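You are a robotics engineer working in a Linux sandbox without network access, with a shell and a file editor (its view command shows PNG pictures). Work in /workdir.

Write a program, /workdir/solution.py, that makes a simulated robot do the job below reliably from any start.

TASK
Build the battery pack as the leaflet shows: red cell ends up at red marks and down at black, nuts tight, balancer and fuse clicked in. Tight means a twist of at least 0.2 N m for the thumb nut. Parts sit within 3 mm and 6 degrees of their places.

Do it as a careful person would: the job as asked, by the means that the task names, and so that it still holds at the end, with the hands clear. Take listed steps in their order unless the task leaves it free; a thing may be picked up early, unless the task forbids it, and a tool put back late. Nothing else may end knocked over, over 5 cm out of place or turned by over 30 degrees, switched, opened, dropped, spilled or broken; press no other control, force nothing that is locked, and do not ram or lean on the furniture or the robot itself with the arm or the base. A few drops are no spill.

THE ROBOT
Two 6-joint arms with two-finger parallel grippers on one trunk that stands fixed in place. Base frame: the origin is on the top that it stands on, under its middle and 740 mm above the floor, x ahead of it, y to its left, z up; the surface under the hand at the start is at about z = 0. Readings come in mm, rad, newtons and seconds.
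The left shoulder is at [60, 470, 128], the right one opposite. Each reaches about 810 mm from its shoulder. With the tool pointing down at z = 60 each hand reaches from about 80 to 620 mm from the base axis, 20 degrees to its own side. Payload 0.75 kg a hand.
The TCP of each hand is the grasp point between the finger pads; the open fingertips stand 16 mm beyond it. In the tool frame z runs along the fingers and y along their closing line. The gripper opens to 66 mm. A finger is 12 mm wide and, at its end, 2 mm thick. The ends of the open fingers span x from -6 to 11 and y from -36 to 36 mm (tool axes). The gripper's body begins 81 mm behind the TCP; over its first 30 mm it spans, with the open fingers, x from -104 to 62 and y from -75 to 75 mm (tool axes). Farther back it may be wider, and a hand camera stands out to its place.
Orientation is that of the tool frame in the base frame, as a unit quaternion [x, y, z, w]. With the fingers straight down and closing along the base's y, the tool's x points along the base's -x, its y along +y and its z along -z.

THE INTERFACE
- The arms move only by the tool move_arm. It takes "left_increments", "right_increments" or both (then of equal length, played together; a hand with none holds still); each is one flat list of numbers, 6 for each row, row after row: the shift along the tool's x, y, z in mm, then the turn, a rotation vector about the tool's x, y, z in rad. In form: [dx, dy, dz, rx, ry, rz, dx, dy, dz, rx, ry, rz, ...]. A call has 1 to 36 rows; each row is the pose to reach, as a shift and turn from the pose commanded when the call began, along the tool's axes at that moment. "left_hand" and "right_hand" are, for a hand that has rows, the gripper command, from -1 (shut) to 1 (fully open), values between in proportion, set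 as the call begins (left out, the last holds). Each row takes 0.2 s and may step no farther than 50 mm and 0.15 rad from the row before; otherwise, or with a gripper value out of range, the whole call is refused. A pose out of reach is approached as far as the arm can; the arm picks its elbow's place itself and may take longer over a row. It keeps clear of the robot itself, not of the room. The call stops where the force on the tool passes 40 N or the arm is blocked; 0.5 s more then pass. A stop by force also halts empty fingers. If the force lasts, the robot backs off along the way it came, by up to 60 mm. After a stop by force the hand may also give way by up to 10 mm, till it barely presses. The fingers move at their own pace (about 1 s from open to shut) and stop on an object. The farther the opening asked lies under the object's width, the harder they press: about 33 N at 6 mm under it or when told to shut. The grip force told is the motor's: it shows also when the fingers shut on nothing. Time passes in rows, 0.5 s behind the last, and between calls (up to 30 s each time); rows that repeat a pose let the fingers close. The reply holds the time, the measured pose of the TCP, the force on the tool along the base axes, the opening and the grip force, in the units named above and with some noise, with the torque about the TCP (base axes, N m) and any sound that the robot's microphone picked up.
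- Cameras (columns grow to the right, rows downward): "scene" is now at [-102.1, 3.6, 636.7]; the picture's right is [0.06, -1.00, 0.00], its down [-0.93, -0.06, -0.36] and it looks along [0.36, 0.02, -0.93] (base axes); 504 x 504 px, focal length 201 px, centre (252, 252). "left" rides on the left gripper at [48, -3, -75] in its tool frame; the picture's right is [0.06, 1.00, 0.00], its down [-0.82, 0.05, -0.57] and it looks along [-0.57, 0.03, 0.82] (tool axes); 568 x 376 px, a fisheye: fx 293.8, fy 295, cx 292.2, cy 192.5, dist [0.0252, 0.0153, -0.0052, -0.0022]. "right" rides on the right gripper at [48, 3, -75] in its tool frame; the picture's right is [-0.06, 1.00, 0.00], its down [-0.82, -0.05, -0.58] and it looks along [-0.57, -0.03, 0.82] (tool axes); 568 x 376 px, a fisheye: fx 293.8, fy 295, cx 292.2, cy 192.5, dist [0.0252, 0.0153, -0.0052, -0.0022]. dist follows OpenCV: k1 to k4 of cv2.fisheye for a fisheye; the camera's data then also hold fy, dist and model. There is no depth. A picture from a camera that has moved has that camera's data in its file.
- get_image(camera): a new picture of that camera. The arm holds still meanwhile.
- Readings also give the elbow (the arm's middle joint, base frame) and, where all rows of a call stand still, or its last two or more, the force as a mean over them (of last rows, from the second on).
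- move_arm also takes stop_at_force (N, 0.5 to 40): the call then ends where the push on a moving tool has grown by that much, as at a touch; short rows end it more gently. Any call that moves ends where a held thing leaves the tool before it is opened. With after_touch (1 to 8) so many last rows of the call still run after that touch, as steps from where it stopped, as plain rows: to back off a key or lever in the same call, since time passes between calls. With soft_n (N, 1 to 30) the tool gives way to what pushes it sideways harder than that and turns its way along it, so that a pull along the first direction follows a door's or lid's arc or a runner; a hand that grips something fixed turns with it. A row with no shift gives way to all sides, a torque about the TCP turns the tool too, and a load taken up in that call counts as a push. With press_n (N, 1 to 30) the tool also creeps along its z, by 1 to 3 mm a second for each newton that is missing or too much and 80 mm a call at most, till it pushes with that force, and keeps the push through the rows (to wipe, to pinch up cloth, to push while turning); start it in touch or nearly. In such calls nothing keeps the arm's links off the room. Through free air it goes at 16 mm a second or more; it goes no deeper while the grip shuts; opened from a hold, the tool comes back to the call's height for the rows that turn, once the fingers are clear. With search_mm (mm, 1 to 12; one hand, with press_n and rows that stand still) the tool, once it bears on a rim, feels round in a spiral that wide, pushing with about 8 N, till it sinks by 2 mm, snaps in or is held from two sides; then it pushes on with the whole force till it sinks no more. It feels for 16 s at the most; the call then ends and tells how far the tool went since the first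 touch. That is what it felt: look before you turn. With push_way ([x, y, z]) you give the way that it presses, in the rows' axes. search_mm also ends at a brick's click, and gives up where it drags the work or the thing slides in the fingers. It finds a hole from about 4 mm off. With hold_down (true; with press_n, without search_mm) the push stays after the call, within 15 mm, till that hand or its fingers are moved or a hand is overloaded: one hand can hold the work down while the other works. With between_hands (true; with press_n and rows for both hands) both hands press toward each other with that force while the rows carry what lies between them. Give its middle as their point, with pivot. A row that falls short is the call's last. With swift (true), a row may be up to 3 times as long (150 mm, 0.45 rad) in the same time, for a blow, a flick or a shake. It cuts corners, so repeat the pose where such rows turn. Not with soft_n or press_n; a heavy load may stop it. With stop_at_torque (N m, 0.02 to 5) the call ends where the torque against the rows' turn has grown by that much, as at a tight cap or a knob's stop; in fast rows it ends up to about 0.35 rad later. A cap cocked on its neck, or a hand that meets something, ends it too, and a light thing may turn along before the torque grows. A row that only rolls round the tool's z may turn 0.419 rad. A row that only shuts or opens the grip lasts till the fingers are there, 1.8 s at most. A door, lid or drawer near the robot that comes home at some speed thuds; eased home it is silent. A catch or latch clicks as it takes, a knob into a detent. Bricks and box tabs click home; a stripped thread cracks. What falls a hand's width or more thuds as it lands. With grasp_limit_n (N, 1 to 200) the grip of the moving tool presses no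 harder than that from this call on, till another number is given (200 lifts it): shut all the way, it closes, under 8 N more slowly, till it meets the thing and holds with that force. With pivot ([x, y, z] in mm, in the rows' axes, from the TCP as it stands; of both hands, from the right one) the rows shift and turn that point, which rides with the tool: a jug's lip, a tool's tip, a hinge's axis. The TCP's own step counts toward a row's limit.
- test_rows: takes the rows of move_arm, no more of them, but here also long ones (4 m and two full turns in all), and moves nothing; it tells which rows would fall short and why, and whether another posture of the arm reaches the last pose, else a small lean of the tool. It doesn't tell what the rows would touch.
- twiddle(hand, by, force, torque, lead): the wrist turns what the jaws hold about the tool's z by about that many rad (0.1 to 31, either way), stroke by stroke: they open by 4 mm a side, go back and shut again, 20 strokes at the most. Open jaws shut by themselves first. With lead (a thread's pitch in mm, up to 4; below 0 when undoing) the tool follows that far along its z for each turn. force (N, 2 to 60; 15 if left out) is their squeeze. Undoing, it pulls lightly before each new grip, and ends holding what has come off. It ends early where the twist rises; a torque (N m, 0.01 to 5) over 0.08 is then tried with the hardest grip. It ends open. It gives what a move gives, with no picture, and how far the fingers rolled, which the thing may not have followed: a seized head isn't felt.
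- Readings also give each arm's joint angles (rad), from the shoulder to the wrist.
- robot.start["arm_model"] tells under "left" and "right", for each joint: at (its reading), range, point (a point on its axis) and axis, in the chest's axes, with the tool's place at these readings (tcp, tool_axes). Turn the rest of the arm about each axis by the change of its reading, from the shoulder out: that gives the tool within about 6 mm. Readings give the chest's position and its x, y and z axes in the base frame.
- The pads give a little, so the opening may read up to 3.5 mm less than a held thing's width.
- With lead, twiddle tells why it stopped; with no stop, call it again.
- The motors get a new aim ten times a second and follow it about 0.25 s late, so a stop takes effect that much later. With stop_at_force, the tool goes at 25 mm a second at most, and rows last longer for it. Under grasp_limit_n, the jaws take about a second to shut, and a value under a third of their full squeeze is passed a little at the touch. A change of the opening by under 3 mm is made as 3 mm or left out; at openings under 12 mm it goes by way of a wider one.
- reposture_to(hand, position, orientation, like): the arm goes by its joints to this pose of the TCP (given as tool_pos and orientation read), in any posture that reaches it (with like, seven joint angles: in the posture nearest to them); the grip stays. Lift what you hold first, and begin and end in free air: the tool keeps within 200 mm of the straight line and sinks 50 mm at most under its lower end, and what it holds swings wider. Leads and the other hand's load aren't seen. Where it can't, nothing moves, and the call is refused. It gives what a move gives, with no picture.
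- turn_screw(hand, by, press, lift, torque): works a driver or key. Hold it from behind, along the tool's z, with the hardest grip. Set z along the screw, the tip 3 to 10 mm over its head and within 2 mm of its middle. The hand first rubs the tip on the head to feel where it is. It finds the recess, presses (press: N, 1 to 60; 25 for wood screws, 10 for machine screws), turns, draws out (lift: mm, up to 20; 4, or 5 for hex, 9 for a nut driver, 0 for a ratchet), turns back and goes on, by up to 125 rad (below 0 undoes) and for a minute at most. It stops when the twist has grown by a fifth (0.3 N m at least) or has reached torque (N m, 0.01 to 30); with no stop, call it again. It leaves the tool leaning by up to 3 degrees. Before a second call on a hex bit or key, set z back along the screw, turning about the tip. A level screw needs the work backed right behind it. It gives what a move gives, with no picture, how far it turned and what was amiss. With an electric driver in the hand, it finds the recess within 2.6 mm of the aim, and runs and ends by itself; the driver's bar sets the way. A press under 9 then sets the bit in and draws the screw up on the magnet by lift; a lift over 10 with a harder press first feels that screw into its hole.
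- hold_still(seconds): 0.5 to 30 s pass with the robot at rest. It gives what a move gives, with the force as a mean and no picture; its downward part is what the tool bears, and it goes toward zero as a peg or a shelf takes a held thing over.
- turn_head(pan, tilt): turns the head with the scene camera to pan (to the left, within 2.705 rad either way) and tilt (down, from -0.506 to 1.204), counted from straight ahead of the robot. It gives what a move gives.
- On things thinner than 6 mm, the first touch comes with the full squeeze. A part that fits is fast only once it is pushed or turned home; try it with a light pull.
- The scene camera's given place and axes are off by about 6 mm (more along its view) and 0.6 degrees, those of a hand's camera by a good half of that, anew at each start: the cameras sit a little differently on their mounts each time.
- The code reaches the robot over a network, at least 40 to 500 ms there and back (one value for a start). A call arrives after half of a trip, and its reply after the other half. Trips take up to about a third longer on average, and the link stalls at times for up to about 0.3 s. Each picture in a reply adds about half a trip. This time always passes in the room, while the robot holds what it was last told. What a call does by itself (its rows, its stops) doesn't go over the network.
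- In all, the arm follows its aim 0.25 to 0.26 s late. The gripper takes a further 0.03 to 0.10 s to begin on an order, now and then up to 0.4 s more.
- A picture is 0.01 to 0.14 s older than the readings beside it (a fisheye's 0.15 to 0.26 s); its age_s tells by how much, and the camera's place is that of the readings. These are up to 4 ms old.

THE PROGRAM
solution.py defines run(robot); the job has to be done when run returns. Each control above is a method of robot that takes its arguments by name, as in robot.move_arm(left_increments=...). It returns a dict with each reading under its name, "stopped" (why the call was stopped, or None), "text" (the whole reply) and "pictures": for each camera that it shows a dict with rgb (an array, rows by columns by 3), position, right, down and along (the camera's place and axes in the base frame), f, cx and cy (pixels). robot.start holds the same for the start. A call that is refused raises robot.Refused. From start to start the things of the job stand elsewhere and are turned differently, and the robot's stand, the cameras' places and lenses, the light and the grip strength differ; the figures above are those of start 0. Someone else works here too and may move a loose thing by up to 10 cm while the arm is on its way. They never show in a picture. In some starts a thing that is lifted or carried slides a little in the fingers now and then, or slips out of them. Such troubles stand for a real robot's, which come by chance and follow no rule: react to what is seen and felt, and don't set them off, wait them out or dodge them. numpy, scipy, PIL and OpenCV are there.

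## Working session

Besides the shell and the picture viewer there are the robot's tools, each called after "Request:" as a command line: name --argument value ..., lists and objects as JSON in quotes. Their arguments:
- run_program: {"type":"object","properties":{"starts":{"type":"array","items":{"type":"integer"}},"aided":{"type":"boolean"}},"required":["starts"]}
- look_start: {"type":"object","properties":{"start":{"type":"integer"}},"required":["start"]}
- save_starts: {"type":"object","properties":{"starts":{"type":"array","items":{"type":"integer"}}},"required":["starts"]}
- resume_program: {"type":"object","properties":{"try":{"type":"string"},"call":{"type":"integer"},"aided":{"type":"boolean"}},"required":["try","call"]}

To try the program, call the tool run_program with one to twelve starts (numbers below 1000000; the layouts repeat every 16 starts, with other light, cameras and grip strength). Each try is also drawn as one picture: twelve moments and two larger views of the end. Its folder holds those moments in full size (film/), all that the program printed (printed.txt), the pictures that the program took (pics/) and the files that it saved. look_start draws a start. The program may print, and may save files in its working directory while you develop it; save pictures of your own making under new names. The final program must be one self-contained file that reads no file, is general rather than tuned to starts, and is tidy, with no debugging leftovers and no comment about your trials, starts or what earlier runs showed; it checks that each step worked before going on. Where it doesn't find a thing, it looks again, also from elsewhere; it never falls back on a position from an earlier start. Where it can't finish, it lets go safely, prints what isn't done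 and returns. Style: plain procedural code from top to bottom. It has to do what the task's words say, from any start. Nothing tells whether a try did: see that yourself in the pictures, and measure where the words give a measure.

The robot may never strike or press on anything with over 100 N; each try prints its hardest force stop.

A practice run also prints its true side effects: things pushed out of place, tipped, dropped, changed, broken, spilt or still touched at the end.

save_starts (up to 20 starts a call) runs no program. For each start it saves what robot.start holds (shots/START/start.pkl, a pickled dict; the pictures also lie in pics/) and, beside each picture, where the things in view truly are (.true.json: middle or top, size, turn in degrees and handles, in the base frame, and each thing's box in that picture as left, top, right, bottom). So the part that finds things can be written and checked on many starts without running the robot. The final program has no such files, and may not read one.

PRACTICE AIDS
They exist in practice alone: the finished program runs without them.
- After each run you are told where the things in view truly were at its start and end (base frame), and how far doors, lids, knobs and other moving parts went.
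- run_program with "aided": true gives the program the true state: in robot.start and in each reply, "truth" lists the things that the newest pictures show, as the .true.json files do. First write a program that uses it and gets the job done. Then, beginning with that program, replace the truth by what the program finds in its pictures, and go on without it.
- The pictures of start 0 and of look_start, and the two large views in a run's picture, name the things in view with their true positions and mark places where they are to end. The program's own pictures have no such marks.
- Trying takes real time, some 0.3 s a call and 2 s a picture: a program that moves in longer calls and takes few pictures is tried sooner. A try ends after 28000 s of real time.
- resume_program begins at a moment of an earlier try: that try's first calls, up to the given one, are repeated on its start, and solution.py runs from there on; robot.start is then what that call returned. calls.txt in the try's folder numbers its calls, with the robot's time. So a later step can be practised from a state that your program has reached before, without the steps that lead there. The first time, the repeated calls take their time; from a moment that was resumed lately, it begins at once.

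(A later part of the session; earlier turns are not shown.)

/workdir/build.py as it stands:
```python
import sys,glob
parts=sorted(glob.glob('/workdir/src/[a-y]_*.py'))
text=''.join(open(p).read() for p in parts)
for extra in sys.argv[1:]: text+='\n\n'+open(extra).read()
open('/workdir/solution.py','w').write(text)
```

```bash
cd /workdir && cat mq.sh; sed -i 's/DEV.calls,st=pickle.load(open(path,.rb.)); vars(S).update(st)/DEV.calls,st=pickle.load(open(path,"rb")); S.pushed=set(); vars(S).update(st)/' hooks.py; grep -n "pushed" hooks.py; sed -n 1,200p mock.py | cut -c1-220 | tail -60
```

```text
export OMP_NUM_THREADS=1
( LAST=10 python3 -u mock.py 4 7 drop:link:20:10:8:25 drop:link:-120:40:0:47 move:parts_tray:60:-70:0:230 > /tmp/q2.txt 2>&1
python3 -u mock.py 5 14 drop:balancer:-30:10:8:45 drop:fuse:-20:-30:8:50 > /tmp/q3.txt 2>&1 
LAST=1 python3 -u mock.py 3 0 drop:cell:-110:-20:0:5 > /tmp/q1.txt 2>&1 ) &
LAST=8 python3 -u mock.py 6 6 move:frame:-40:70:0:0 move:base:30:-60:0:20 > /tmp/q4.txt 2>&1
LAST=14 python3 -u mock.py 7 11 drop:nut:10:20:8:1 > /tmp/q5.txt 2>&1
wait
9:    DEV.calls,st=pickle.load(open(path,"rb")); S.pushed=set(); vars(S).update(st); S.robot=robot; note(robot.start)
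        if n and WS.carrier[n]==h:
            if n in s.held.values(): return W.carry(n,W.other(h))
            W.carry(n,'base')
            for kind,seat in W.STEPS:
                if kind==W.kind_of(n) and np.linalg.norm((WS.pose[n]-seat)[:3,3])<5: WS.pose[n][:3,3]=seat[:3,3]
    def grip(s,h,gap):
        if gap>WS.gap[h]+1: s.release(h); WS.gap[h]=gap; return
        if h in s.held: return
        T=W.place(h); best=None
        for n in W.THINGS[4:]:
            ds=[min(W.cast([(W.form_of(n),W.place(n))],W.apply(T,(x,-sg*WS.gap[h]/2,z)),sg*T[None,:3,1])[0][0] for x in(-2,0,2,6) for z in(7,9,10.5,12,13.5,15.5)) for sg in(1,-1)]
            if sum(ds)<WS.gap[h]-gap: best=n,ds
        if not best: WS.gap[h]=gap; return
        n,ds=best; WS.gap[h]-=sum(ds)+.8; s.held[h]=n
        if n not in s.z: W.carry(n,h); WS.pose[n][1,3]-=(ds[0]-ds[1])/2
    def move_arm(s,**kw):
        h='left' if 'left_increments' in kw else 'right'; rows=np.array(kw[h+'_increments']).reshape(-1,6); more={}; stopped=None
        if len(rows)>36: raise Refused('rows')
        if h+'_hand' in kw: s.grip(h,(kw[h+'_hand']+1)*33)
        T0=W.forward(h,s.aim[h])[0]; last=np.eye(4); n=s.held.get(h); s.tq[h]=.12; tw=0
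        for r in rows:
            M=W.pose(r[:3],r[3:]); d=W.apart(np.eye(4),W.inverse(last)@M); last=M
            if np.linalg.norm(d[:3])>50 or np.linalg.norm(d[3:])>(.419 if np.linalg.norm(d[3:5])<.01 else .15): raise Refused(f'step {d}')
            s.aim[h]=W.backward(h,T0@M,s.aim[h]); s.t+=.2
            WS.joints[h]=np.clip(WS.joints[h],s.aim[h]-W.DEAD_BAND,s.aim[h]+W.DEAD_BAND)
            if n in W.NUTS and n not in s.z and abs(d[5])>.2 and np.linalg.norm(d[:3])<1: s.z[n]=115; WS.joints[h]=WS.joints[h].copy(); W.put(n,W.flat(W.ROW,108*np.sign(W.relative('base',n)[1,3]),115),'base',0)
            if n in s.z:
                s.z[n]-=d[5]/6.283; WS.pose[n][2,3]=s.z[n]; tw=max(0,(108.8-s.z[n])*1.6); s.tq[h]=.12+tw
                if tw>kw.get('stop_at_torque',9): stopped='torque'; break
            if 'press_n' in kw and n in W.HOLDERS and np.linalg.norm(W.relative('base',n)[:3,3]-(W.SOCKET_ROW,55 if n=='balancer' else -55,14))<4: more['heard']='snap'; stopped='sank'
            for e in list(EVENTS):
                what,name,*a=e.split(':'); name=name.replace('_',' ')
                if what=='drop' and n and W.kind_of(n)==name and W.place(n)[2,3]>50:
                    EVENTS.remove(e); s.held.pop(h); WS.gap[h]=0; rest=sum([W.falls_of(n,A) for A in (np.eye(4),W.OVER,W.SIDE)],[]); rest=rest[int(a[3])%len(rest)]
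                    W.put(n,W.shifted(rest,np.r_[W.place(n)[:2,3]+(float(a[0]),float(a[1])),float(a[2])]),None,0); print('EVENT',e,W.place(n)[:3,3]); n=None
                    stopped=f'stopped in row 1 ({h} hand): the held thing left the tool'; s.aim[h]=WS.joints[h]
                if what=='move' and s.t>float(a[3]) and W.place(h)[2,3]>150 and np.linalg.norm((W.place(h)[:3,3]-W.place(name)[:3,3])[:2])<200:
                    EVENTS.remove(e); W.carry(name,None); WS.pose[name]=W.shifted(WS.pose[name],(float(a[0]),float(a[1]),float(a[2]))); print('EVENT',e)
            if stopped: break
        s.t+=.8; return s.reply(stopped,**more)
steps=[]
for kind,seat in W.STEPS[:first]:
    if seat is not None:
        n=W.next_part(kind,seat); seat=W.flat(*seat[:2,3],109) if kind=='nut' else seat; W.put(n,seat,'base',0); WS.built[n]=seat; steps.append((n,seat))
robot=Robot()
for n,_ in steps:
    if n in W.NUTS: robot.z[n]=109.3
import glob
G={'__name__':'sol'}
exec(compile(''.join(open(p).read() for p in sorted(glob.glob('src/[a-y]_*.py')))+open('hooks.py').read()+open('dev1.py').read(),'mocksol','exec'),G)
os.makedirs(f'/tmp/mock{os.getpid()}',exist_ok=True); os.chdir(f'/tmp/mock{os.getpid()}')
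if first:
    def survey():
        for h in W.HANDS: G['calibrate'](h,robot.start['pictures'][h])
        for n in W.known(): G['put'](n,WS.pose[n].copy(),WS.carrier[n],G['doubt'](1,.5,.3,.3))
        G['S'].built=dict(steps)
    G['survey']=survey
G['STEPS']=G['STEPS'][first:int(os.environ.get('LAST',99))]
G['run'](robot)
print({n:W.relative('base',n)[:3,3].round(0).tolist() for n in W.THINGS[4:]})
```

```bash
cd /workdir && export OMP_NUM_THREADS=1; (LAST=13 timeout 560 python3 -u mock.py 7 11 drop:nut:10:20:8:1 > /tmp/q5.txt 2>&1 &  timeout 560 python3 -u mock.py 5 14 drop:fuse:-20:-30:8:50 > /tmp/q3.txt 2>&1; wait); grep -aE '^(---|Setback|Stopped|Traceback|EVENT|Not seen|The pack|real|[A-Za-z]*Error)' /tmp/q5.txt /tmp/q3.txt
```

```text
/tmp/q5.txt:--- 0 nut
/tmp/q5.txt:EVENT drop:nut:10:20:8:1 [ 248.  -278.8   22.1]
/tmp/q5.txt:Setback: the nut 1 slipped out
/tmp/q5.txt:--- 1 nut
/tmp/q5.txt:Traceback (most recent call last):
/tmp/q5.txt:KeyError: 'balancer'
/tmp/q5.txt:real 74 calls 144
/tmp/q3.txt:--- 0 balancer
/tmp/q3.txt:--- 1 fuse
/tmp/q3.txt:EVENT drop:fuse:-20:-30:8:50 [ 292.4 -282.8   13.8]
/tmp/q3.txt:Setback: the fuse slipped out
/tmp/q3.txt:Setback: no grip gets the fuse to its place
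/tmp/q3.txt:Setback: no grip gets the fuse to its place
/tmp/q3.txt:Setback: no grip gets the fuse to its place
/tmp/q3.txt:Setback: no grip gets the fuse to its place
/tmp/q3.txt:Setback: no grip gets the fuse to its place
/tmp/q3.txt:Setback: no grip gets the fuse to its place
/tmp/q3.txt:Setback: no grip gets the fuse to its place
/tmp/q3.txt:Stopped: no grip gets the fuse to its place. Not done: fuse
/tmp/q3.txt:real 221 calls 63
```

```bash
cd /workdir && grep -aE "^Setback" runs/02[0-9]_*/printed.txt | sed -E 's/runs.//; s/.printed.txt:Setback://' | cut -c1-90 | uniq -c | awk '{printf "%s | ", $0} NR%2==0{print ""}' | sed -E 's/ +/ /g'
```

```text
 1 026_start16 the fingers slid off the nut 2 | 1 026_start16 the fingers missed the nut 2 | 
 6 026_start16 no grip gets the nut 2 to its place | 8 026_start18 no grip gets the link 3 to its place | 
 1 026_start19 the fingers missed the nut 2 | 7 026_start19 no grip gets the nut 2 to its place | 
 1 026_start20 the fingers missed the nut 1 | 7 026_start20 no grip gets the nut 1 to its place | 
 1 026_start21 the link 2 isn't where it was | 7 026_start21 no grip gets the link 2 to its place | 
 3 026_start22 the fingers missed the nut 2 | 1 026_start22 the balancer doesn't go in | 
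 1 026_start22 stopped in row 2 (right hand): the force on the tool passed its limit at 40 N | 1 026_start22 stopped in row 2 (right hand): the force on the tool passed its limit at 47 N | 
 1 026_start22 the balancer isn't seen in the other hand | 1 026_start22 stopped in row 2 (right hand): the force on the tool passed its limit at 40 N | 
 1 026_start22 stopped in row 2 (right hand): the force on the tool passed its limit at 44 N | 1 026_start22 stopped in row 2 (right hand): the force on the tool passed its limit at 40 N | 
 1 026_start22 the balancer isn't seen in the other hand | 2 026_start23 the pack isn't where it was | 
 1 026_start24 the fingers missed the nut 2 | 7 026_start24 no grip gets the nut 2 to its place | 
 1 026_start25 the frame slipped out | 1 026_start25 the fingers missed the nut 2 | 
 7 026_start25 no grip gets the nut 2 to its place | 2 026_start26 the fingers missed the nut 2 | 
 2 026_start26 the balancer doesn't go in | 1 026_start26 stopped in row 2 (right hand): the force on the tool passed its limit at 41 N | 
 1 026_start26 stopped in row 2 (right hand): the force on the tool passed its limit at 47 N | 4 026_start26 the balancer doesn't go in | 
 8 026_start27 the link 3 isn't where it was | 1 028_start28 the cell 2 slipped out | 
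 4 028_start28 the fingers missed the link 3 | 4 028_start28 the link 3 isn't where it was | 
 1 028_start30 the link 2 isn't where it was | 2 028_start30 the fingers missed the link 1 | 
 1 028_start30 the link 1 isn't where it was | 1 028_start30 the fingers missed the link 1 | 
 2 028_start30 the link 1 isn't where it was | 2 028_start30 the fingers missed the link 1 | 
 1 028_start31 the link 1 isn't where it was | 1 028_start31 the fingers are off the nut 2 | 
 1 028_start31 the fuse doesn't go in | 1 028_start32 the pack isn't where it was | 
 1 028_start33 the balancer isn't where it was | 1 028_start34 the cell 6 slipped out | 
 1 028_start36 the fingers are off the nut 1 | 1 028_start37 the fingers are off the nut 2 | 
 1 028_start37 the balancer isn't where it was | 1 028_start37 the fuse isn't where it was | 
 1 028_start39 the nut 2 isn't where it was | 1 028_start39 the nut 2 isn't found | 
 1 028_start39 no grip gets the nut 2 to its place | 1 028_start39 the nut 2 isn't found | 
 1 028_start39 no grip gets the nut 2 to its place | 1 028_start39 the nut 2 isn't found | 
 1 028_start39 no grip gets the nut 2 to its place | 1 028_start39 the nut 2 isn't found | 
```

```bash
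cd /workdir && cp -r src src_old8 && python3 build.py hooks.py dev1.py && python3 -m py_compile solution.py
```

```text
(no output)
```

Request:
run_program --starts '[40,41,42,43,44,45,46,47,48,49,50,51]' --aided true

```text
start 40: the program ran to its end; ended at 433 s after 223 calls; force stops 5, the hardest at 58 N; side effects: none; picture: runs/030_start40/film.png
truly, at the start (base frame, mm): pack base middle [222.0, -15.0, 58.0], turned -87.0 degrees; round cell middle [198.0, 251.0, 40.0], turned -105.0 degrees; round cell middle [157.0, 315.0, 40.0], turned -55.0 degrees; round cell middle [130.0, 215.0, 40.0], turned -5.0 degrees; round cell middle [184.0, 201.0, 40.0], turned 45.0 degrees; round cell middle [143.0, 265.0, 40.0], turned 95.0 degrees; round cell middle [211.0, 301.0, 40.0], turned 145.0 degrees; cell frame middle [9.0, 228.0, 12.0], turned -69.0 degrees; clamp bar middle [-15.0, -217.0, 5.0], turned -101.0 degrees; cell link middle [199.0, -236.0, 15.0], turned -89.0 degrees; cell link middle [204.0, -308.0, 15.0], turned -85.0 degrees; cell link middle [208.0, -380.0, 15.0], turned -81.0 degrees; thumb nut middle [297.0, -347.0, 15.0], turned -86.0 degrees; thumb nut middle [265.0, -395.0, 15.0], turned -86.0 degrees; balancer module middle [279.0, -228.0, 30.0], turned -86.0 degrees; fuse middle [283.0, -291.0, 26.0], turned -86.0 degrees
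truly, at the end (base frame, mm): pack base middle [222.0, -15.0, 58.0], turned -87.0 degrees; round cell middle [243.0, 1.0, 50.0], turned -117.0 degrees; round cell middle [245.0, -28.0, 50.0], turned -76.0 degrees; round cell middle [240.0, 62.0, 50.0], turned 0.0 degrees; round cell middle [241.0, 31.0, 50.0], turned 19.0 degrees; round cell middle [246.0, -58.0, 50.0], turned 98.0 degrees; round cell middle [249.0, -88.0, 50.0], turned -83.0 degrees; cell frame middle [9.0, 228.0, 12.0], turned -69.0 degrees; clamp bar middle [-15.0, -217.0, 5.0], turned -101.0 degrees; cell link middle [199.0, -236.0, 15.0], turned -89.0 degrees; cell link middle [204.0, -308.0, 15.0], turned -85.0 degrees; cell link middle [208.0, -380.0, 15.0], turned -81.0 degrees; thumb nut middle [297.0, -347.0, 15.0], turned -86.0 degrees; thumb nut middle [265.0, -395.0, 15.0], turned -86.0 degrees; balancer module middle [279.0, -228.0, 30.0], turned -86.0 degrees; fuse middle [283.0, -291.0, 26.0], turned -86.0 degrees
the commanded pose is now the measured one
Setback: stopped in row 3 (left hand): the force on the tool passed its limit at 54 N (the readings are from after the stop); the commanded pose is now the measured one
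Stopped: stopped in row 3 (left hand): the force on the tool passed its limit at 54 N (the readings are from after the stop); the commanded pose is now the measured one. Not done: frame, link, link, link, bar, nut, nut, tight nuts, balancer, fuse
   [223] move l r22  t=432.8 p=[232.1, 374.6, 189.6] F=[-5.0, 1.3, -2.8] gap=48.7  stops so far: 5, the hardest at 58 N
                                                                                                                                                                                                                                                                                                                                                                                                                                                                                                                                                                                                                                                                                                                                                                                                                                                                                                                                                                                                                                                                                                                                                                                                                                                                                                                                                                                                                                                                                                                                                                                                                                                                                                                                                                                                                                                                                                                                                                            
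real 1082 calls 223

start 41: the program ran to its end; ended at 1298 s after 615 calls; force stops 0; side effects: none; picture: runs/030_start41/film.png
truly, at the start (base frame, mm): pack base middle [215.0, 12.0, 58.0], turned -92.0 degrees; round cell middle [210.0, 268.0, 40.0], turned -103.0 degrees; round cell middle [167.0, 331.0, 40.0], turned -53.0 degrees; round cell middle [143.0, 230.0, 40.0], turned -3.0 degrees; round cell middle [198.0, 217.0, 40.0], turned 47.0 degrees; round cell middle [155.0, 281.0, 40.0], turned 97.0 degrees; round cell middle [222.0, 318.0, 40.0], turned 147.0 degrees; cell frame middle [11.0, 175.0, 12.0], turned -63.0 degrees; clamp bar middle [3.0, -238.0, 5.0], turned -76.0 degrees; cell link middle [153.0, -253.0, 15.0], turned -64.0 degrees; cell link middle [188.0, -317.0, 15.0], turned -60.0 degrees; cell link middle [223.0, -380.0, 15.0], turned -56.0 degrees; thumb nut middle [288.0, -312.0, 15.0], turned -61.0 degrees; thumb nut middle [279.0, -369.0, 15.0], turned -61.0 degrees; balancer module middle [222.0, -212.0, 30.0], turned -61.0 degrees; fuse middle [252.0, -267.0, 26.0], turned -61.0 degrees
truly, at the end (base frame, mm): pack base middle [215.0, 12.0, 58.0], turned -92.0 degrees; round cell middle [235.0, -64.0, 50.0], turned -71.0 degrees; cell frame middle [238.0, 12.0, 84.0], turned -92.0 degrees; clamp bar middle [238.0, 11.0, 104.0], turned -92.0 degrees; thumb nut middle [242.0, 119.0, 116.0], turned -73.0 degrees; thumb nut middle [233.0, -97.0, 116.0], turned -86.0 degrees; balancer module middle [182.0, 69.0, 34.0], turned -92.0 degrees; fuse middle [178.0, -42.0, 30.0], turned -92.0 degrees; pack parts board middle [223.0, -297.0, 11.0], turned -61.0 degrees; cell carrier middle [180.0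, 277.0, 12.0], turned -103.0 degrees; safety goggles middle [510.0, 480.0, 37.0], turned -100.0 degrees; notebook middle [510.0, -520.0, 7.0], turned 5.0 degrees; leaflet middle [474.0, -81.0, 133.0], turned -94.0 degrees
1 p=[240.8, -388.6, 200.7] F=[3.3, 4.1, 2.9] gap=37.9  
   [613] move l r21 {'left_hand': 1.0} t=1291.2 p=[232.5, 50.0, 231.9] F=[-6.5, 14.4, -8.3] gap=65.9  
   <614> left offsets [-1.4 -0.2  0.4  2.8  0.2 -5.7]
   <614> base: 0.98  step [ 1.7 -0.1  1.1 -0.2  0.1 -0.1] (0.8s)
   <614> bar: 0.64  step [-0.1  0.   0.2  0.  -0.1  0. ] (0.1s)
   <614> balancer: 0.57  step [ 0.   0.1  0.1 -0.3  0.2 -0.2] (0.1s)
   <614> fuse: 0.82  step [ 0.3  0.5 -1.1  0.   0.5 -0.1] (0.1s)
The pack is built.
   [615] move l r21  t=1297.9 p=[234.6, 385.8, 201.5] F=[4.0, -4.0, 3.9] gap=65.9  
                                                                                                                                                                                                                                                                                                                                                                                                                                                                                                                                                                                                                                                                                                                                                                                                                                                                                                                                                                                                                                                                                                                                                                                                                                                                                                                                                                                                                                                                                                                                                                                                                                                              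                                                                                                                                                                                                                                                                                                              
real 2794 calls 615

start 42: the program ran to its end; ended at 596 s after 327 calls; force stops 0; side effects: none; picture: runs/030_start42/film.png
truly, at the start (base frame, mm): pack base middle [214.0, 51.0, 58.0], turned -90.0 degrees; round cell middle [273.0, 301.0, 40.0], turned -104.0 degrees; round cell middle [231.0, 365.0, 40.0], turned -54.0 degrees; round cell middle [206.0, 264.0, 40.0], turned -4.0 degrees; round cell middle [260.0, 251.0, 40.0], turned 46.0 degrees; round cell middle [218.0, 315.0, 40.0], turned 96.0 degrees; round cell middle [285.0, 352.0, 40.0], turned 146.0 degrees; cell frame middle [76.0, 195.0, 12.0], turned -111.0 degrees; clamp bar middle [60.0, -182.0, 5.0], turned -68.0 degrees; cell link middle [214.0, -146.0, 15.0], turned -102.0 degrees; cell link middle [203.0, -217.0, 15.0], turned -98.0 degrees; cell link middle [192.0, -288.0, 15.0], turned -94.0 degrees; thumb nut middle [285.0, -276.0, 15.0], turned -99.0 degrees; thumb nut middle [243.0, -315.0, 15.0], turned -99.0 degrees; balancer module middle [294.0, -156.0, 30.0], turned -99.0 degrees; fuse middle [284.0, -218.0, 26.0], turned -99.0 degrees
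truly, at the end (base frame, mm): pack base middle [214.0, 52.0, 58.0], turned -90.0 degrees; round cell middle [236.0, 66.0, 50.0], turned -128.0 degrees; round cell middle [207.0, 468.0, 11.0], turned -90.0 degrees; round cell middle [236.0, 126.0, 50.0], turned -20.0 degrees; round cell middle [236.0, 96.0, 50.0], turned 15.0 degrees; round cell middle [236.0, 6.0, 50.0], turned 65.0 degrees; round cell middle [285.0, 353.0, 40.0], turned 146.0 degrees; cell frame middle [76.0, 195.0, 12.0], turned -111.0 degrees; clamp bar middle [60.0, -182.0, 5.0], turned -68.0 degrees; cell link middle [214.0, -146.0, 15.0], turned -102.0 degrees; cell link middle [203.0, -217.0, 15.0], turned -98.0 degrees; cell link middle [192.0, -288.0, 15.0], turned -94.0 degrees; thumb nut middle [285.0, -276.0, 15.0], turned -99.0 degrees; thumb nut middle [243.0, -315.0, 15.0], turned -99.0 degrees; balancer module middle [294.0, -156.0, 30.0], turned -99.0 degrees; fuse middle [284.0, -218.0, 26.0], turned -99.0 degrees
. 0.] (1.0s)
   <323> cell 3: 0.13 NOT SEEN step [0. 0. 0. 0. 0. 0.] (1.5s)
   [324] move l r4  t=584.3 p=[237.2, 37.8, 105.8] F=[0.4, -1.1, -5.8] gap=20.0  
Setback: the cell 3 doesn't go in
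Stopped: the cell 3 doesn't go in. Not done: cell, cell, frame, link, link, link, bar, nut, nut, tight nuts, balancer, fuse
   [325] move l r24  t=589.9 p=[245.6, 468.6, 63.4] F=[1.7, 0.8, 3.0] gap=20.0  
   [326] move l r2 {'left_hand': 1.0} t=591.5 p=[245.1, 467.8, 62.1] F=[4.6, 0.5, 1.7] gap=65.6  
   [327] move l r18  t=595.7 p=[223.9, 384.4, 198.9] F=[-3.7, 4.1, -4.9] gap=65.6  
                                                                                                                                                                                                                                                                                                                                                                                                                                                                                                                                                                                                                                                                                                                                                                                                                                                                                                                                                                                                                                                                                                                                                                                                                                                                                                                                                                                                                                                                                                                                                                                                                                                                                                                                                                                                                                                                                                                                                                            
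real 1564 calls 327

start 43: the program ran to its end; ended at 1091 s after 588 calls; force stops 0; side effects: none; picture: runs/030_start43/film.png
truly, at the start (base frame, mm): pack base middle [178.0, 1.0, 58.0], turned -95.0 degrees; round cell middle [310.0, 255.0, 40.0], turned -90.0 degrees; round cell middle [254.0, 307.0, 40.0], turned -40.0 degrees; round cell middle [254.0, 203.0, 40.0], turned 10.0 degrees; round cell middle [310.0, 203.0, 40.0], turned 60.0 degrees; round cell middle [254.0, 255.0, 40.0], turned 110.0 degrees; round cell middle [310.0, 307.0, 40.0], turned 160.0 degrees; cell frame middle [123.0, 284.0, 12.0], turned -106.0 degrees; clamp bar middle [-3.0, -183.0, 5.0], turned -80.0 degrees; cell link middle [183.0, -257.0, 15.0], turned -78.0 degrees; cell link middle [201.0, -326.0, 15.0], turned -74.0 degrees; cell link middle [220.0, -396.0, 15.0], turned -70.0 degrees; thumb nut middle [300.0, -346.0, 15.0], turned -75.0 degrees; thumb nut middle [278.0, -399.0, 15.0], turned -75.0 degrees; balancer module middle [259.0, -233.0, 30.0], turned -75.0 degrees; fuse middle [275.0, -294.0, 26.0], turned -75.0 degrees
truly, at the end (base frame, mm): pack base middle [178.0, 1.0, 58.0], turned -94.0 degrees; round cell middle [194.0, -75.0, 50.0], turned -90.0 degrees; cell frame middle [199.0, 0.0, 84.0], turned -94.0 degrees; clamp bar middle [200.0, -1.0, 104.0], turned -94.0 degrees; thumb nut middle [208.0, 107.0, 116.0], turned 49.0 degrees; thumb nut middle [191.0, -108.0, 116.0], turned -36.0 degrees; balancer module middle [146.0, 59.0, 34.0], turned -95.0 degrees; fuse middle [137.0, -51.0, 29.0], turned -94.0 degrees; pack parts board middle [242.0, -316.0, 11.0], turned -75.0 degrees; cell carrier middle [280.0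, 257.0, 12.0], turned -90.0 degrees; safety goggles middle [510.0, 480.0, 37.0], turned -100.0 degrees; notebook middle [510.0, -520.0, 7.0], turned 5.0 degrees; leaflet middle [471.0, -70.0, 133.0], turned -93.0 degrees
4 p=[230.7, -377.0, 200.3] F=[4.1, 4.1, 2.8] gap=20.9  
   [586] move l r22 {'left_hand': 1.0} t=1084.6 p=[204.8, 34.2, 228.8] F=[-5.6, 16.2, -6.4] gap=65.9  
   <587> left offsets [-1.5 -0.9  0.3  4.6  0.7 -4.8]
   <587> base: 0.94  step [-0.7  0.1  3.3 -0.2  0.  -0.6] (1.5s)
   <587> bar: 0.81  step [ 0.9  0.1 -0.9 -0.1  0.6 -0.1] (0.1s)
   <587> balancer: 0.59  step [-0.2  0.   0.6  0.1 -0.1 -0.2] (0.1s)
   <587> fuse: 0.88  step [ 0.3  0.8 -1.7 -0.2  0.2  0.4] (0.1s)
The pack is built.
   [588] move l r22  t=1091.5 p=[236.7, 388.0, 200.0] F=[4.8, -4.4, 3.0] gap=65.9  
                                                                                                                                                                                                                                                                                                                                                                                                                                                                                                                                                                                                                                                                                                                                                                                                                                                                                                                                                                                                                                                                                                                                                                                                                                                                                                                                                                                                                                                                                                                                                                                                                                                               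                                                                                                                                                                                                                                                                                                             
real 2466 calls 588

start 44: the program ran to its end; ended at 1372 s after 587 calls; force stops 0; side effects: none; picture: runs/030_start44/film.png
truly, at the start (base frame, mm): pack base middle [191.0, -33.0, 58.0], turned -85.0 degrees; round cell middle [219.0, 295.0, 40.0], turned -92.0 degrees; round cell middle [165.0, 349.0, 40.0], turned -42.0 degrees; round cell middle [162.0, 245.0, 40.0], turned 8.0 degrees; round cell middle [218.0, 243.0, 40.0], turned 58.0 degrees; round cell middle [164.0, 297.0, 40.0], turned 108.0 degrees; round cell middle [221.0, 347.0, 40.0], turned 158.0 degrees; cell frame middle [-15.0, 194.0, 12.0], turned -74.0 degrees; clamp bar middle [30.0, -181.0, 5.0], turned -94.0 degrees; cell link middle [183.0, -274.0, 15.0], turned -86.0 degrees; cell link middle [192.0, -346.0, 15.0], turned -82.0 degrees; cell link middle [201.0, -417.0, 15.0], turned -78.0 degrees; thumb nut middle [287.0, -379.0, 15.0], turned -83.0 degrees; thumb nut middle [258.0, -428.0, 15.0], turned -83.0 degrees; balancer module middle [262.0, -261.0, 30.0], turned -83.0 degrees; fuse middle [270.0, -324.0, 26.0], turned -83.0 degrees
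truly, at the end (base frame, mm): pack base middle [191.0, -33.0, 58.0], turned -85.0 degrees; round cell middle [212.0, -16.0, 50.0], turned -116.0 degrees; round cell middle [214.0, -46.0, 50.0], turned 174.0 degrees; round cell middle [206.0, 43.0, 50.0], turned 5.0 degrees; round cell middle [209.0, 13.0, 50.0], turned 35.0 degrees; round cell middle [217.0, -76.0, 50.0], turned 99.0 degrees; round cell middle [220.0, -106.0, 50.0], turned -79.0 degrees; cell frame middle [213.0, -31.0, 84.0], turned -85.0 degrees; clamp bar middle [213.0, -31.0, 104.0], turned -85.0 degrees; thumb nut middle [203.0, 77.0, 116.0], turned -73.0 degrees; thumb nut middle [222.0, -139.0, 115.0], turned -84.0 degrees; balancer module middle [150.0, 18.0, 35.0], turned -84.0 degrees; fuse middle [160.0, -91.0, 30.0], turned -85.0 degrees; pack parts board middle [232.0, -341.0, 11.0], turned -83.0 degrees; cell carrier middle [191.0, 297.0, 12.0], turned -92.0 degrees; safety goggles middle [510.0, 480.0, 37.0], turned -100.0 degrees
 [14, 55] -84 3; fuse [160, -91, 30] [14, 47] -85 3
   [585] move r r28 {'right_hand': 1.0} t=1363.9 p=[211.7, -39.9, 242.4] F=[-6.0, -12.5, -6.3] gap=66.0  
   <586> right offsets [-0.4  0.3 -0.2 -0.3  1.  -0.4]
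   <586> base: 0.80  step [ 0.5 -1.1  0.7 -0.1 -0.3  0.2] (0.8s)
   <586> bar: 0.74  step [ 0.9 -0.4  0.3  0.2  0.6 -0. ] (0.1s)
   <586> balancer: 0.57  step [ 0.2 -0.6  0.3  1.5 -0.5  0.7] (0.1s)
   <586> fuse: 0.90  step [ 0.2  0.3 -1.2  1.4  0.   0.2] (0.1s)
The pack is built.
   [587] move r r22  t=1371.2 p=[228.4, -379.3, 200.9] F=[4.3, 3.3, 2.4] gap=66.0  
                                                                                                                                                                                                                                                                                                                                                                                                                                                                                                                                                                                                                                                                                                                                                                                                                                                                                                                                                                                                                                                                                                                                                                                                                                                                                                                                                                                                                                                                                                                                                                                                                                                                                                                                                                                                                                                                                                                                                                            
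real 2849 calls 587

start 45: the program ran to its end; ended at 1372 s after 655 calls; force stops 0; side effects: none; picture: runs/030_start45/film.png
truly, at the start (base frame, mm): pack base middle [205.0, 64.0, 58.0], turned -91.0 degrees; round cell middle [320.0, 369.0, 40.0], turned -95.0 degrees; round cell middle [269.0, 425.0, 40.0], turned -45.0 degrees; round cell middle [260.0, 321.0, 40.0], turned 5.0 degrees; round cell middle [316.0, 317.0, 40.0], turned 55.0 degrees; round cell middle [264.0, 373.0, 40.0], turned 105.0 degrees; round cell middle [325.0, 420.0, 40.0], turned 155.0 degrees; cell frame middle [29.0, 223.0, 12.0], turned -94.0 degrees; clamp bar middle [79.0, -161.0, 5.0], turned -92.0 degrees; cell link middle [173.0, -132.0, 15.0], turned -99.0 degrees; cell link middle [165.0, -203.0, 15.0], turned -95.0 degrees; cell link middle [157.0, -275.0, 15.0], turned -91.0 degrees; thumb nut middle [250.0, -258.0, 15.0], turned -96.0 degrees; thumb nut middle [210.0, -299.0, 15.0], turned -96.0 degrees; balancer module middle [253.0, -137.0, 30.0], turned -96.0 degrees; fuse middle [246.0, -200.0, 26.0], turned -96.0 degrees
truly, at the end (base frame, mm): pack base middle [205.0, 63.0, 58.0], turned -92.0 degrees; round cell middle [224.0, -13.0, 50.0], turned -87.0 degrees; cell frame middle [227.0, 62.0, 84.0], turned -92.0 degrees; clamp bar middle [227.0, 62.0, 104.0], turned -92.0 degrees; thumb nut middle [230.0, 170.0, 116.0], turned -108.0 degrees; thumb nut middle [223.0, -46.0, 115.0], turned -133.0 degrees; balancer module middle [170.0, 119.0, 34.0], turned -92.0 degrees; fuse middle [167.0, 9.0, 30.0], turned -93.0 degrees; cell carrier middle [291.0, 372.0, 12.0], turned -95.0 degrees; pack parts board middle [205.0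, -209.0, 11.0], turned -96.0 degrees; notebook middle [510.0, -420.0, 7.0], turned 5.0 degrees; safety goggles middle [510.0, 580.0, 37.0], turned -100.0 degrees; leaflet middle [434.0, 40.0, 133.0], turned -91.0 degrees
r20  t=1358.8 p=[236.4, -372.0, 202.1] F=[3.6, 2.8, 2.9] gap=20.8  
   [653] move l r22 {'left_hand': 1.0} t=1364.1 p=[223.8, 62.5, 230.2] F=[-5.4, 12.0, -5.7] gap=66.0  
   <654> left offsets [0. 0. 0. 0. 0. 0.]
   <654> base: 0.88  step [28.3 -5.1 -8.  -0.4 -4.4 -2.5] (1.0s)
   <654> bar: 0.82  step [-0.6 -0.5  0.5  0.3 -0.4 -0.1] (0.1s)
   <654> balancer: 0.89  step [ 0.2 -0.2 -0.1  0.5 -0.9  0. ] (0.1s)
   <654> fuse: 0.86  step [ 0.1  0.2 -1.1  0.5 -0.3 -0.4] (0.1s)
The pack is built.
   [655] move l r22  t=1371.5 p=[245.0, 386.3, 203.8] F=[4.2, -4.3, 2.9] gap=66.0  
                                                                                                                                                                                                                                                                                                                                                                                                                                                                                                                                                                                                                                                                                                                                                                                                                                                                                                                                                                                                                                                                                                                                                                                                                                                                                                                                                                                                                                                                                                                                                                                                                                                               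                                                                                                                                                                                                                                                                                                             
real 2876 calls 655

start 46: the program ran to its end; ended at 1087 s after 572 calls; force stops 0; side effects: none; picture: runs/030_start46/film.png
truly, at the start (base frame, mm): pack base middle [203.0, -28.0, 58.0], turned -81.0 degrees; round cell middle [270.0, 217.0, 40.0], turned -119.0 degrees; round cell middle [246.0, 290.0, 40.0], turned -69.0 degrees; round cell middle [195.0, 199.0, 40.0], turned -19.0 degrees; round cell middle [244.0, 172.0, 40.0], turned 31.0 degrees; round cell middle [221.0, 244.0, 40.0], turned 81.0 degrees; round cell middle [295.0, 263.0, 40.0], turned 131.0 degrees; cell frame middle [50.0, 196.0, 12.0], turned -89.0 degrees; clamp bar middle [11.0, -180.0, 5.0], turned -109.0 degrees; cell link middle [182.0, -260.0, 15.0], turned -87.0 degrees; cell link middle [190.0, -331.0, 15.0], turned -83.0 degrees; cell link middle [197.0, -403.0, 15.0], turned -79.0 degrees; thumb nut middle [284.0, -367.0, 15.0], turned -84.0 degrees; thumb nut middle [254.0, -415.0, 15.0], turned -84.0 degrees; balancer module middle [262.0, -248.0, 30.0], turned -84.0 degrees; fuse middle [268.0, -311.0, 26.0], turned -84.0 degrees
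truly, at the end (base frame, mm): pack base middle [203.0, -28.0, 58.0], turned -81.0 degrees; round cell middle [223.0, -10.0, 50.0], turned -141.0 degrees; round cell middle [228.0, -39.0, 50.0], turned -107.0 degrees; round cell middle [214.0, 49.0, 50.0], turned -26.0 degrees; round cell middle [218.0, 20.0, 50.0], turned 23.0 degrees; round cell middle [232.0, -69.0, 50.0], turned 88.0 degrees; round cell middle [237.0, -99.0, 50.0], turned -79.0 degrees; cell frame middle [225.0, -25.0, 84.0], turned -81.0 degrees; clamp bar middle [225.0, -24.0, 104.0], turned -81.0 degrees; thumb nut middle [209.0, 82.0, 116.0], turned -77.0 degrees; thumb nut middle [241.0, -131.0, 115.0], turned -103.0 degrees; balancer module middle [160.0, 21.0, 34.0], turned -81.0 degrees; fuse middle [176.0, -87.0, 30.0], turned -83.0 degrees; pack parts board middle [229.0, -328.0, 11.0], turned -84.0 degrees; cell carrier middle [242.0, 233.0, 12.0], turned -119.0 degrees; safety goggles middle [510.0, 480.0, 37.0], turned -100.0 degrees
 [14, 53] -81 0; fuse [176, -87, 30] [14, 45] -83 0
   [570] move r r17 {'right_hand': 1.0} t=1080.6 p=[229.8, -60.9, 237.2] F=[-6.1, -11.5, -6.1] gap=65.8  
   <571> right offsets [ 0.6  0.2  0.3  0.3 -1.  -1.4]
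   <571> base: 0.99  step [-1.  -2.2  1.3 -0.2  0.1  0.2] (0.8s)
   <571> bar: 0.95  step [ 0.7 -0.2 -0.6  0.1  0.5  0. ] (0.1s)
   <571> balancer: 0.66  step [-0.1 -0.2  0.1 -0.5 -0.3 -0. ] (0.1s)
   <571> fuse: 0.98  step [-0.   0.4 -0.8 -0.5 -0.4 -0.6] (0.1s)
The pack is built.
   [572] move r r20  t=1086.6 p=[225.7, -386.1, 204.1] F=[4.3, 4.4, 3.5] gap=65.8  
                                                                                                                                                                                                                                                                                                                                                                                                                                                                                                                                                                                                                                                                                                                                                                                                                                                                                                                                                                                                                                                                                                                                                                                                                                                                                                                                                                                                                                                                                                                                                                                                                                                                                                                                                                                                                                                                                                                                                                            
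real 2501 calls 572

start 47: the program ran to its end; ended at 1306 s after 584 calls; force stops 0; side effects: none; picture: runs/030_start47/film.png
truly, at the start (base frame, mm): pack base middle [185.0, 15.0, 58.0], turned -81.0 degrees; round cell middle [270.0, 285.0, 40.0], turned -104.0 degrees; round cell middle [228.0, 349.0, 40.0], turned -54.0 degrees; round cell middle [203.0, 248.0, 40.0], turned -4.0 degrees; round cell middle [257.0, 235.0, 40.0], turned 46.0 degrees; round cell middle [216.0, 299.0, 40.0], turned 96.0 degrees; round cell middle [283.0, 336.0, 40.0], turned 146.0 degrees; cell frame middle [59.0, 220.0, 12.0], turned -87.0 degrees; clamp bar middle [-7.0, -220.0, 5.0], turned -95.0 degrees; cell link middle [200.0, -270.0, 15.0], turned -81.0 degrees; cell link middle [215.0, -341.0, 15.0], turned -77.0 degrees; cell link middle [229.0, -411.0, 15.0], turned -73.0 degrees; thumb nut middle [312.0, -367.0, 15.0], turned -78.0 degrees; thumb nut middle [287.0, -418.0, 15.0], turned -78.0 degrees; balancer module middle [278.0, -251.0, 30.0], turned -78.0 degrees; fuse middle [291.0, -313.0, 26.0], turned -78.0 degrees
truly, at the end (base frame, mm): pack base middle [186.0, 15.0, 58.0], turned -81.0 degrees; round cell middle [209.0, 4.0, 50.0], turned -91.0 degrees; round cell middle [201.0, 63.0, 50.0], turned 24.0 degrees; round cell middle [214.0, -26.0, 50.0], turned 75.0 degrees; round cell middle [219.0, -55.0, 50.0], turned -78.0 degrees; cell frame middle [208.0, 19.0, 84.0], turned -81.0 degrees; clamp bar middle [208.0, 18.0, 104.0], turned -81.0 degrees; thumb nut middle [191.0, 126.0, 116.0], turned -86.0 degrees; thumb nut middle [224.0, -88.0, 115.0], turned -85.0 degrees; balancer module middle [141.0,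 64.0, 34.0], turned -82.0 degrees; fuse middle [158.0, -44.0, 30.0], turned -81.0 degrees; pack parts board middle [253.0, -335.0, 11.0], turned -78.0 degrees; cell carrier middle [242.0, 292.0, 12.0], turned -104.0 degrees; safety goggles middle [510.0, 480.0, 37.0], turned -100.0 degrees; leaflet middle [468.0, -128.0, 133.0], turned -89.0 degrees; notebook middle [510.0, -520.0, 7.0], turned 5.0 degrees
7 p=[230.5, -379.5, 197.8] F=[5.1, 4.2, 3.8] gap=37.8  
   [582] move l r23 {'left_hand': 1.0} t=1297.5 p=[209.0, 16.0, 224.8] F=[-5.8, 14.0, -5.6] gap=65.9  
   <583> left offsets [-0.3 -0.5  0.4  1.3 -0.3  2.2]
   <583> base: 0.90  step [-0.  -1.6  1.1 -0.4  0.3 -0.1] (1.2s)
   <583> bar: 0.62  step [ 0.3  0.  -0.5  0.   0.2  0. ] (0.2s)
   <583> balancer: 0.61  step [-0.1  0.1  0.2  0.7  0.1 -0.6] (0.2s)
   <583> fuse: 0.93  step [ 0.2  0.8 -1.5  0.6 -0.1 -0.1] (0.1s)
The pack is built.
   [584] move l r23  t=1305.5 p=[231.9, 385.2, 201.2] F=[4.2, -3.0, 1.4] gap=65.9  
                                                                                                                                                                                                                                                                                                                                                                                                                                                                                                                                                                                                                                                                                                                                                                                                                                                                                                                                                                                                                                                                                                                                                                                                                                                                                                                                                                                                                                                                  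                                                                                                                                                                                                                                                                                                                                                                                                                                                                                                          
real 2654 calls 584

start 48: the program ran to its end; ended at 1030 s after 544 calls; force stops 0; side effects: none; picture: runs/030_start48/film.png
truly, at the start (base frame, mm): pack base middle [205.0, 45.0, 58.0], turned -88.0 degrees; round cell middle [270.0, 328.0, 40.0], turned -113.0 degrees; round cell middle [238.0, 397.0, 40.0], turned -63.0 degrees; round cell middle [198.0, 301.0, 40.0], turned -13.0 degrees; round cell middle [250.0, 280.0, 40.0], turned 37.0 degrees; round cell middle [218.0, 349.0, 40.0], turned 87.0 degrees; round cell middle [290.0, 376.0, 40.0], turned 137.0 degrees; cell frame middle [45.0, 190.0, 12.0], turned -73.0 degrees; clamp bar middle [41.0, -235.0, 5.0], turned -83.0 degrees; cell link middle [148.0, -177.0, 15.0], turned -93.0 degrees; cell link middle [149.0, -249.0, 15.0], turned -89.0 degrees; cell link middle [149.0, -321.0, 15.0], turned -85.0 degrees; thumb nut middle [239.0, -293.0, 15.0], turned -90.0 degrees; thumb nut middle [204.0, -338.0, 15.0], turned -90.0 degrees; balancer module middle [228.0, -173.0, 30.0], turned -90.0 degrees; fuse middle [229.0, -236.0, 26.0], turned -90.0 degrees
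truly, at the end (base frame, mm): pack base middle [205.0, 45.0, 58.0], turned -88.0 degrees; round cell middle [227.0, 61.0, 50.0], turned -147.0 degrees; round cell middle [228.0, 30.0, 50.0], turned -113.0 degrees; round cell middle [225.0, 120.0, 50.0], turned -33.0 degrees; round cell middle [226.0, 91.0, 50.0], turned 18.0 degrees; round cell middle [229.0, 0.0, 50.0], turned 52.0 degrees; round cell middle [230.0, -29.0, 50.0], turned -84.0 degrees; cell frame middle [227.0, 46.0, 84.0], turned -88.0 degrees; clamp bar middle [228.0, 46.0, 104.0], turned -88.0 degrees; thumb nut middle [223.0, 154.0, 116.0], turned -125.0 degrees; thumb nut middle [231.0, -62.0, 115.0], turned -150.0 degrees; balancer module middle [167.0, 99.0, 34.0], turned -88.0 degrees; fuse middle [171.0, -12.0, 30.0], turned -87.0 degrees; cell carrier middle [243.0, 339.0, 12.0], turned -112.0 degrees; pack parts board middle [189.0, -249.0, 11.0], turned -90.0 degrees; safety goggles middle [510.0, 530.0, 37.0], turned -100.0 degrees
2 p=[221.7, -380.5, 198.9] F=[3.8, 3.4, 2.3] gap=20.6  
   [542] move l r21 {'left_hand': 1.0} t=1023.2 p=[229.1, 45.7, 227.3] F=[-5.3, 12.5, -5.6] gap=66.1  
   <543> left offsets [-1.5  0.5 -0.1  2.1  0.7 -2.3]
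   <543> base: 0.95  step [ 0.8  1.   1.2 -0.1  0.1 -0.3] (1.8s)
   <543> bar: 0.71  step [ 0.5  0.3  0.1 -0.1  0.3  0.1] (0.2s)
   <543> balancer: 0.88  step [ 0.3  0.1 -0.4  0.3 -1.  -0.3] (0.2s)
   <543> fuse: 0.92  step [ 0.1  0.1 -1.1  1.1  0.1  0.5] (0.2s)
The pack is built.
   [544] move l r21  t=1030.2 p=[228.8, 382.9, 201.7] F=[4.0, -4.2, 3.9] gap=66.1  
                                                                                                                                                                                                                                                                                                                                                                                                                                                                                                                                                                                                                                                                                                                                                                                                                                                                                                                                                                                                                                                                                                                                                                                                                                                                                                                                                                                                                                                                                                                                                                                                                                                                                                                                                                                                                                                                                                                                                                            
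real 2362 calls 544

start 49: the program ran to its end; ended at 1165 s after 627 calls; force stops 0; side effects: none; picture: runs/030_start49/film.png
truly, at the start (base frame, mm): pack base middle [224.0, 102.0, 58.0], turned -113.0 degrees; round cell middle [292.0, 348.0, 40.0], turned -103.0 degrees; round cell middle [249.0, 411.0, 40.0], turned -53.0 degrees; round cell middle [226.0, 309.0, 40.0], turned -3.0 degrees; round cell middle [280.0, 297.0, 40.0], turned 47.0 degrees; round cell middle [238.0, 360.0, 40.0], turned 97.0 degrees; round cell middle [304.0, 398.0, 40.0], turned 147.0 degrees; cell frame middle [89.0, 233.0, 12.0], turned -91.0 degrees; clamp bar middle [0.0, -180.0, 5.0], turned -72.0 degrees; cell link middle [148.0, -162.0, 15.0], turned -75.0 degrees; cell link middle [171.0, -231.0, 15.0], turned -71.0 degrees; cell link middle [193.0, -299.0, 15.0], turned -67.0 degrees; thumb nut middle [270.0, -245.0, 15.0], turned -72.0 degrees; thumb nut middle [251.0, -299.0, 15.0], turned -72.0 degrees; balancer module middle [223.0, -135.0, 30.0], turned -72.0 degrees; fuse middle [243.0, -194.0, 26.0], turned -72.0 degrees
truly, at the end (base frame, mm): pack base middle [224.0, 102.0, 58.0], turned -113.0 degrees; round cell middle [251.0, 108.0, 50.0], turned -143.0 degrees; round cell middle [239.0, 80.0, 50.0], turned -153.0 degrees; round cell middle [263.0, 135.0, 50.0], turned -8.0 degrees; round cell middle [227.0, 52.0, 50.0], turned 57.0 degrees; round cell middle [215.0, 25.0, 50.0], turned -101.0 degrees; cell frame middle [245.0, 93.0, 84.0], turned -113.0 degrees; clamp bar middle [245.0, 93.0, 104.0], turned -113.0 degrees; thumb nut middle [287.0, 193.0, 116.0], turned 19.0 degrees; thumb nut middle [202.0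, -6.0, 115.0], turned -129.0 degrees; balancer module middle [213.0, 167.0, 34.0], turned 67.0 degrees; fuse middle [170.0, 66.0, 30.0], turned -113.0 degrees; cell carrier middle [263.0, 355.0, 12.0], turned -103.0 degrees; pack parts board middle [209.0, -218.0, 11.0], turned -72.0 degrees; notebook middle [510.0, -420.0, 7.0], turned 5.0 degrees; safety goggles middle [510.0, 580.0, 37.0], turned -100.0 degrees
1 p=[230.1, -374.3, 198.1] F=[2.3, 3.8, 3.0] gap=20.9  
   [625] move l r18 {'left_hand': 1.0} t=1159.4 p=[246.7, 94.8, 238.3] F=[-7.4, 12.3, -6.5] gap=65.9  
   <626> left offsets [-0.5  0.1 -0.1  2.1 -0.9 -3.4]
   <626> base: 0.92  step [ 2.8 -0.5  0.4 -0.4  0.1  0.1] (1.2s)
   <626> bar: 0.63  step [-0.9 -0.8  0.9  0.4 -0.7 -0.1] (0.2s)
   <626> balancer: 0.54  step [ 0.1  0.4 -0.6 -0.4 -0.6  0.6] (0.2s)
   <626> fuse: 0.87  step [ 0.3  0.5 -1.7  1.   0.2  0.6] (0.1s)
The pack is built.
   [627] move l r17  t=1165.4 p=[230.2, 388.4, 203.2] F=[3.4, -4.2, 3.9] gap=65.9  
                                                                                                                                                                                                                                                                                                                                                                                                                                                                                                                                                                                                                                                                                                                                                                                                                                                                                                                                                                                                                                                                                                                                                                                                                                                                                                                                                                                                                                                          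                                                                                                                                                                                                                                                                                                                                                                                                                                                                                                                  
real 2571 calls 627

start 50: the program ran to its end; ended at 1186 s after 614 calls; force stops 0; side effects: none; picture: runs/030_start50/film.png
truly, at the start (base frame, mm): pack base middle [206.0, 56.0, 58.0], turned -89.0 degrees; round cell middle [229.0, 305.0, 40.0], turned -84.0 degrees; round cell middle [169.0, 351.0, 40.0], turned -34.0 degrees; round cell middle [179.0, 248.0, 40.0], turned 16.0 degrees; round cell middle [235.0, 253.0, 40.0], turned 66.0 degrees; round cell middle [174.0, 300.0, 40.0], turned 116.0 degrees; round cell middle [224.0, 357.0, 40.0], turned 166.0 degrees; cell frame middle [21.0, 209.0, 12.0], turned -119.0 degrees; clamp bar middle [32.0, -236.0, 5.0], turned -91.0 degrees; cell link middle [196.0, -173.0, 15.0], turned -106.0 degrees; cell link middle [180.0, -243.0, 15.0], turned -102.0 degrees; cell link middle [163.0, -313.0, 15.0], turned -98.0 degrees; thumb nut middle [257.0, -308.0, 15.0], turned -103.0 degrees; thumb nut middle [212.0, -344.0, 15.0], turned -103.0 degrees; balancer module middle [275.0, -189.0, 30.0], turned -103.0 degrees; fuse middle [260.0, -250.0, 26.0], turned -103.0 degrees
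truly, at the end (base frame, mm): pack base middle [206.0, 56.0, 58.0], turned -88.0 degrees; round cell middle [229.0, 13.0, 50.0], turned -119.0 degrees; round cell middle [228.0, 42.0, 50.0], turned -83.0 degrees; round cell middle [225.0, 132.0, 50.0], turned -3.0 degrees; round cell middle [227.0, 102.0, 50.0], turned 32.0 degrees; round cell middle [227.0, 72.0, 50.0], turned 97.0 degrees; round cell middle [230.0, -18.0, 50.0], turned -83.0 degrees; cell frame middle [228.0, 58.0, 84.0], turned -88.0 degrees; clamp bar middle [228.0, 57.0, 104.0], turned -88.0 degrees; thumb nut middle [225.0, 165.0, 116.0], turned -99.0 degrees; thumb nut middle [231.0, -51.0, 115.0], turned -111.0 degrees; balancer module middle [168.0, 111.0, 34.0], turned -88.0 degrees; fuse middle [171.0, 0.0, 30.0], turned -89.0 degrees; cell carrier middle [201.0, 303.0, 12.0], turned -84.0 degrees; pack parts board middle [218.0, -254.0, 11.0], turned -104.0 degrees; safety goggles middle [510.0, 530.0, 37.0], turned -100.0 degrees
8 p=[227.3, -384.1, 197.6] F=[3.8, 3.8, 2.0] gap=20.7  
   [612] move l r21 {'left_hand': 1.0} t=1178.8 p=[231.1, 64.6, 238.0] F=[-7.0, 11.4, -4.9] gap=66.0  
   <613> left offsets [ 0.6 -0.1  0.6 -2.4 -2.1  0.6]
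   <613> base: 0.89  step [-0.2 -0.4  1.3 -0.3  0.2 -0.5] (1.4s)
   <613> bar: 0.62  step [ 0.3  0.5  0.1 -0.2  0.2  0.2] (0.2s)
   <613> balancer: 0.80  step [ 0.4  0.1 -0.1  0.2 -0.7 -0.1] (0.2s)
   <613> fuse: 0.85  step [ 0.2  0.5 -1.6  0.9  0.3  0. ] (0.1s)
The pack is built.
   [614] move l r21  t=1185.8 p=[218.4, 376.4, 203.8] F=[3.5, -3.7, 3.4] gap=66.0  
                                                                                                                                                                                                                                                                                                                                                                                                                                                                                                                                                                                                                                                                                                                                                                                                                                                                                                                                                                                                                                                                                                                                                                                                                                                                                                                                                                                                                                                                                                                                                                                                                                                                                                                                                                                                                                                                                                                                                                            
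real 2564 calls 614

start 51: the program ran to its end; ended at 1558 s after 711 calls; force stops 0; side effects: none; picture: runs/030_start51/film.png
truly, at the start (base frame, mm): pack base middle [170.0, 106.0, 58.0], turned -95.0 degrees; round cell middle [255.0, 369.0, 40.0], turned -96.0 degrees; round cell middle [204.0, 426.0, 40.0], turned -46.0 degrees; round cell middle [194.0, 322.0, 40.0], turned 4.0 degrees; round cell middle [250.0, 317.0, 40.0], turned 54.0 degrees; round cell middle [199.0, 374.0, 40.0], turned 104.0 degrees; round cell middle [260.0, 420.0, 40.0], turned 154.0 degrees; cell frame middle [50.0, 226.0, 12.0], turned -94.0 degrees; clamp bar middle [26.0, -198.0, 5.0], turned -123.0 degrees; cell link middle [178.0, -188.0, 15.0], turned -74.0 degrees; cell link middle [201.0, -256.0, 15.0], turned -70.0 degrees; cell link middle [225.0, -324.0, 15.0], turned -66.0 degrees; thumb nut middle [301.0, -269.0, 15.0], turned -71.0 degrees; thumb nut middle [283.0, -323.0, 15.0], turned -71.0 degrees; balancer module middle [252.0, -159.0, 30.0], turned -71.0 degrees; fuse middle [273.0, -219.0, 26.0], turned -71.0 degrees
truly, at the end (base frame, mm): pack base middle [170.0, 107.0, 58.0], turned -95.0 degrees; round cell middle [185.0, 30.0, 50.0], turned -91.0 degrees; cell frame middle [193.0, 104.0, 84.0], turned -95.0 degrees; clamp bar middle [192.0, 104.0, 104.0], turned -96.0 degrees; thumb nut middle [202.0, 212.0, 116.0], turned -36.0 degrees; thumb nut middle [182.0, -3.0, 115.0], turned -90.0 degrees; balancer module middle [140.0, 165.0, 34.0], turned -96.0 degrees; fuse middle [129.0, 56.0, 29.0], turned -96.0 degrees; cell carrier middle [226.0, 372.0, 12.0], turned -96.0 degrees; pack parts board middle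 [239.0, -244.0, 11.0], turned -71.0 degrees; notebook middle [510.0, -420.0, 7.0], turned 5.0 degrees; safety goggles middle [510.0, 580.0, 37.0], turned -100.0 degrees; leaflet middle [471.0, 79.0, 133.0], turned -90.0 degrees
3 p=[225.6, -373.0, 200.1] F=[4.3, 4.3, 3.1] gap=21.1  
   [709] move l r20 {'left_hand': 1.0} t=1550.4 p=[194.4, 94.3, 231.8] F=[-4.2, 10.7, -6.6] gap=65.9  
   <710> left offsets [-0.  -0.6  0.5  1.   0.1 -4.8]
   <710> base: 0.92  step [-0.5  1.4  1.2 -0.   0.4 -0.3] (1.1s)
   <710> bar: 0.96  step [-0.4 -0.2  0.6  0.1 -0.3 -0.1] (0.1s)
   <710> balancer: 0.80  step [ 0.   0.1 -0.6  0.3 -0.1 -0.1] (0.1s)
   <710> fuse: 0.98  step [ 0.3  1.1 -1.7  0.3 -0.4 -0. ] (0.1s)
The pack is built.
   [711] move l r20  t=1557.4 p=[232.4, 381.4, 201.5] F=[2.8, -3.7, 3.2] gap=65.9  
                                                                                                                                                                                                                                                                                                                                                                                                                                                                                                                                                                                                                                                                                                                                                                                                                                                                                                                                                                                                                                                                                                                                                                                                                                                                                                                                                                                                                                                                                                                                                                                                                                                        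                                                                                                                                                                                                                                                                                                                    
real 3308 calls 711
```

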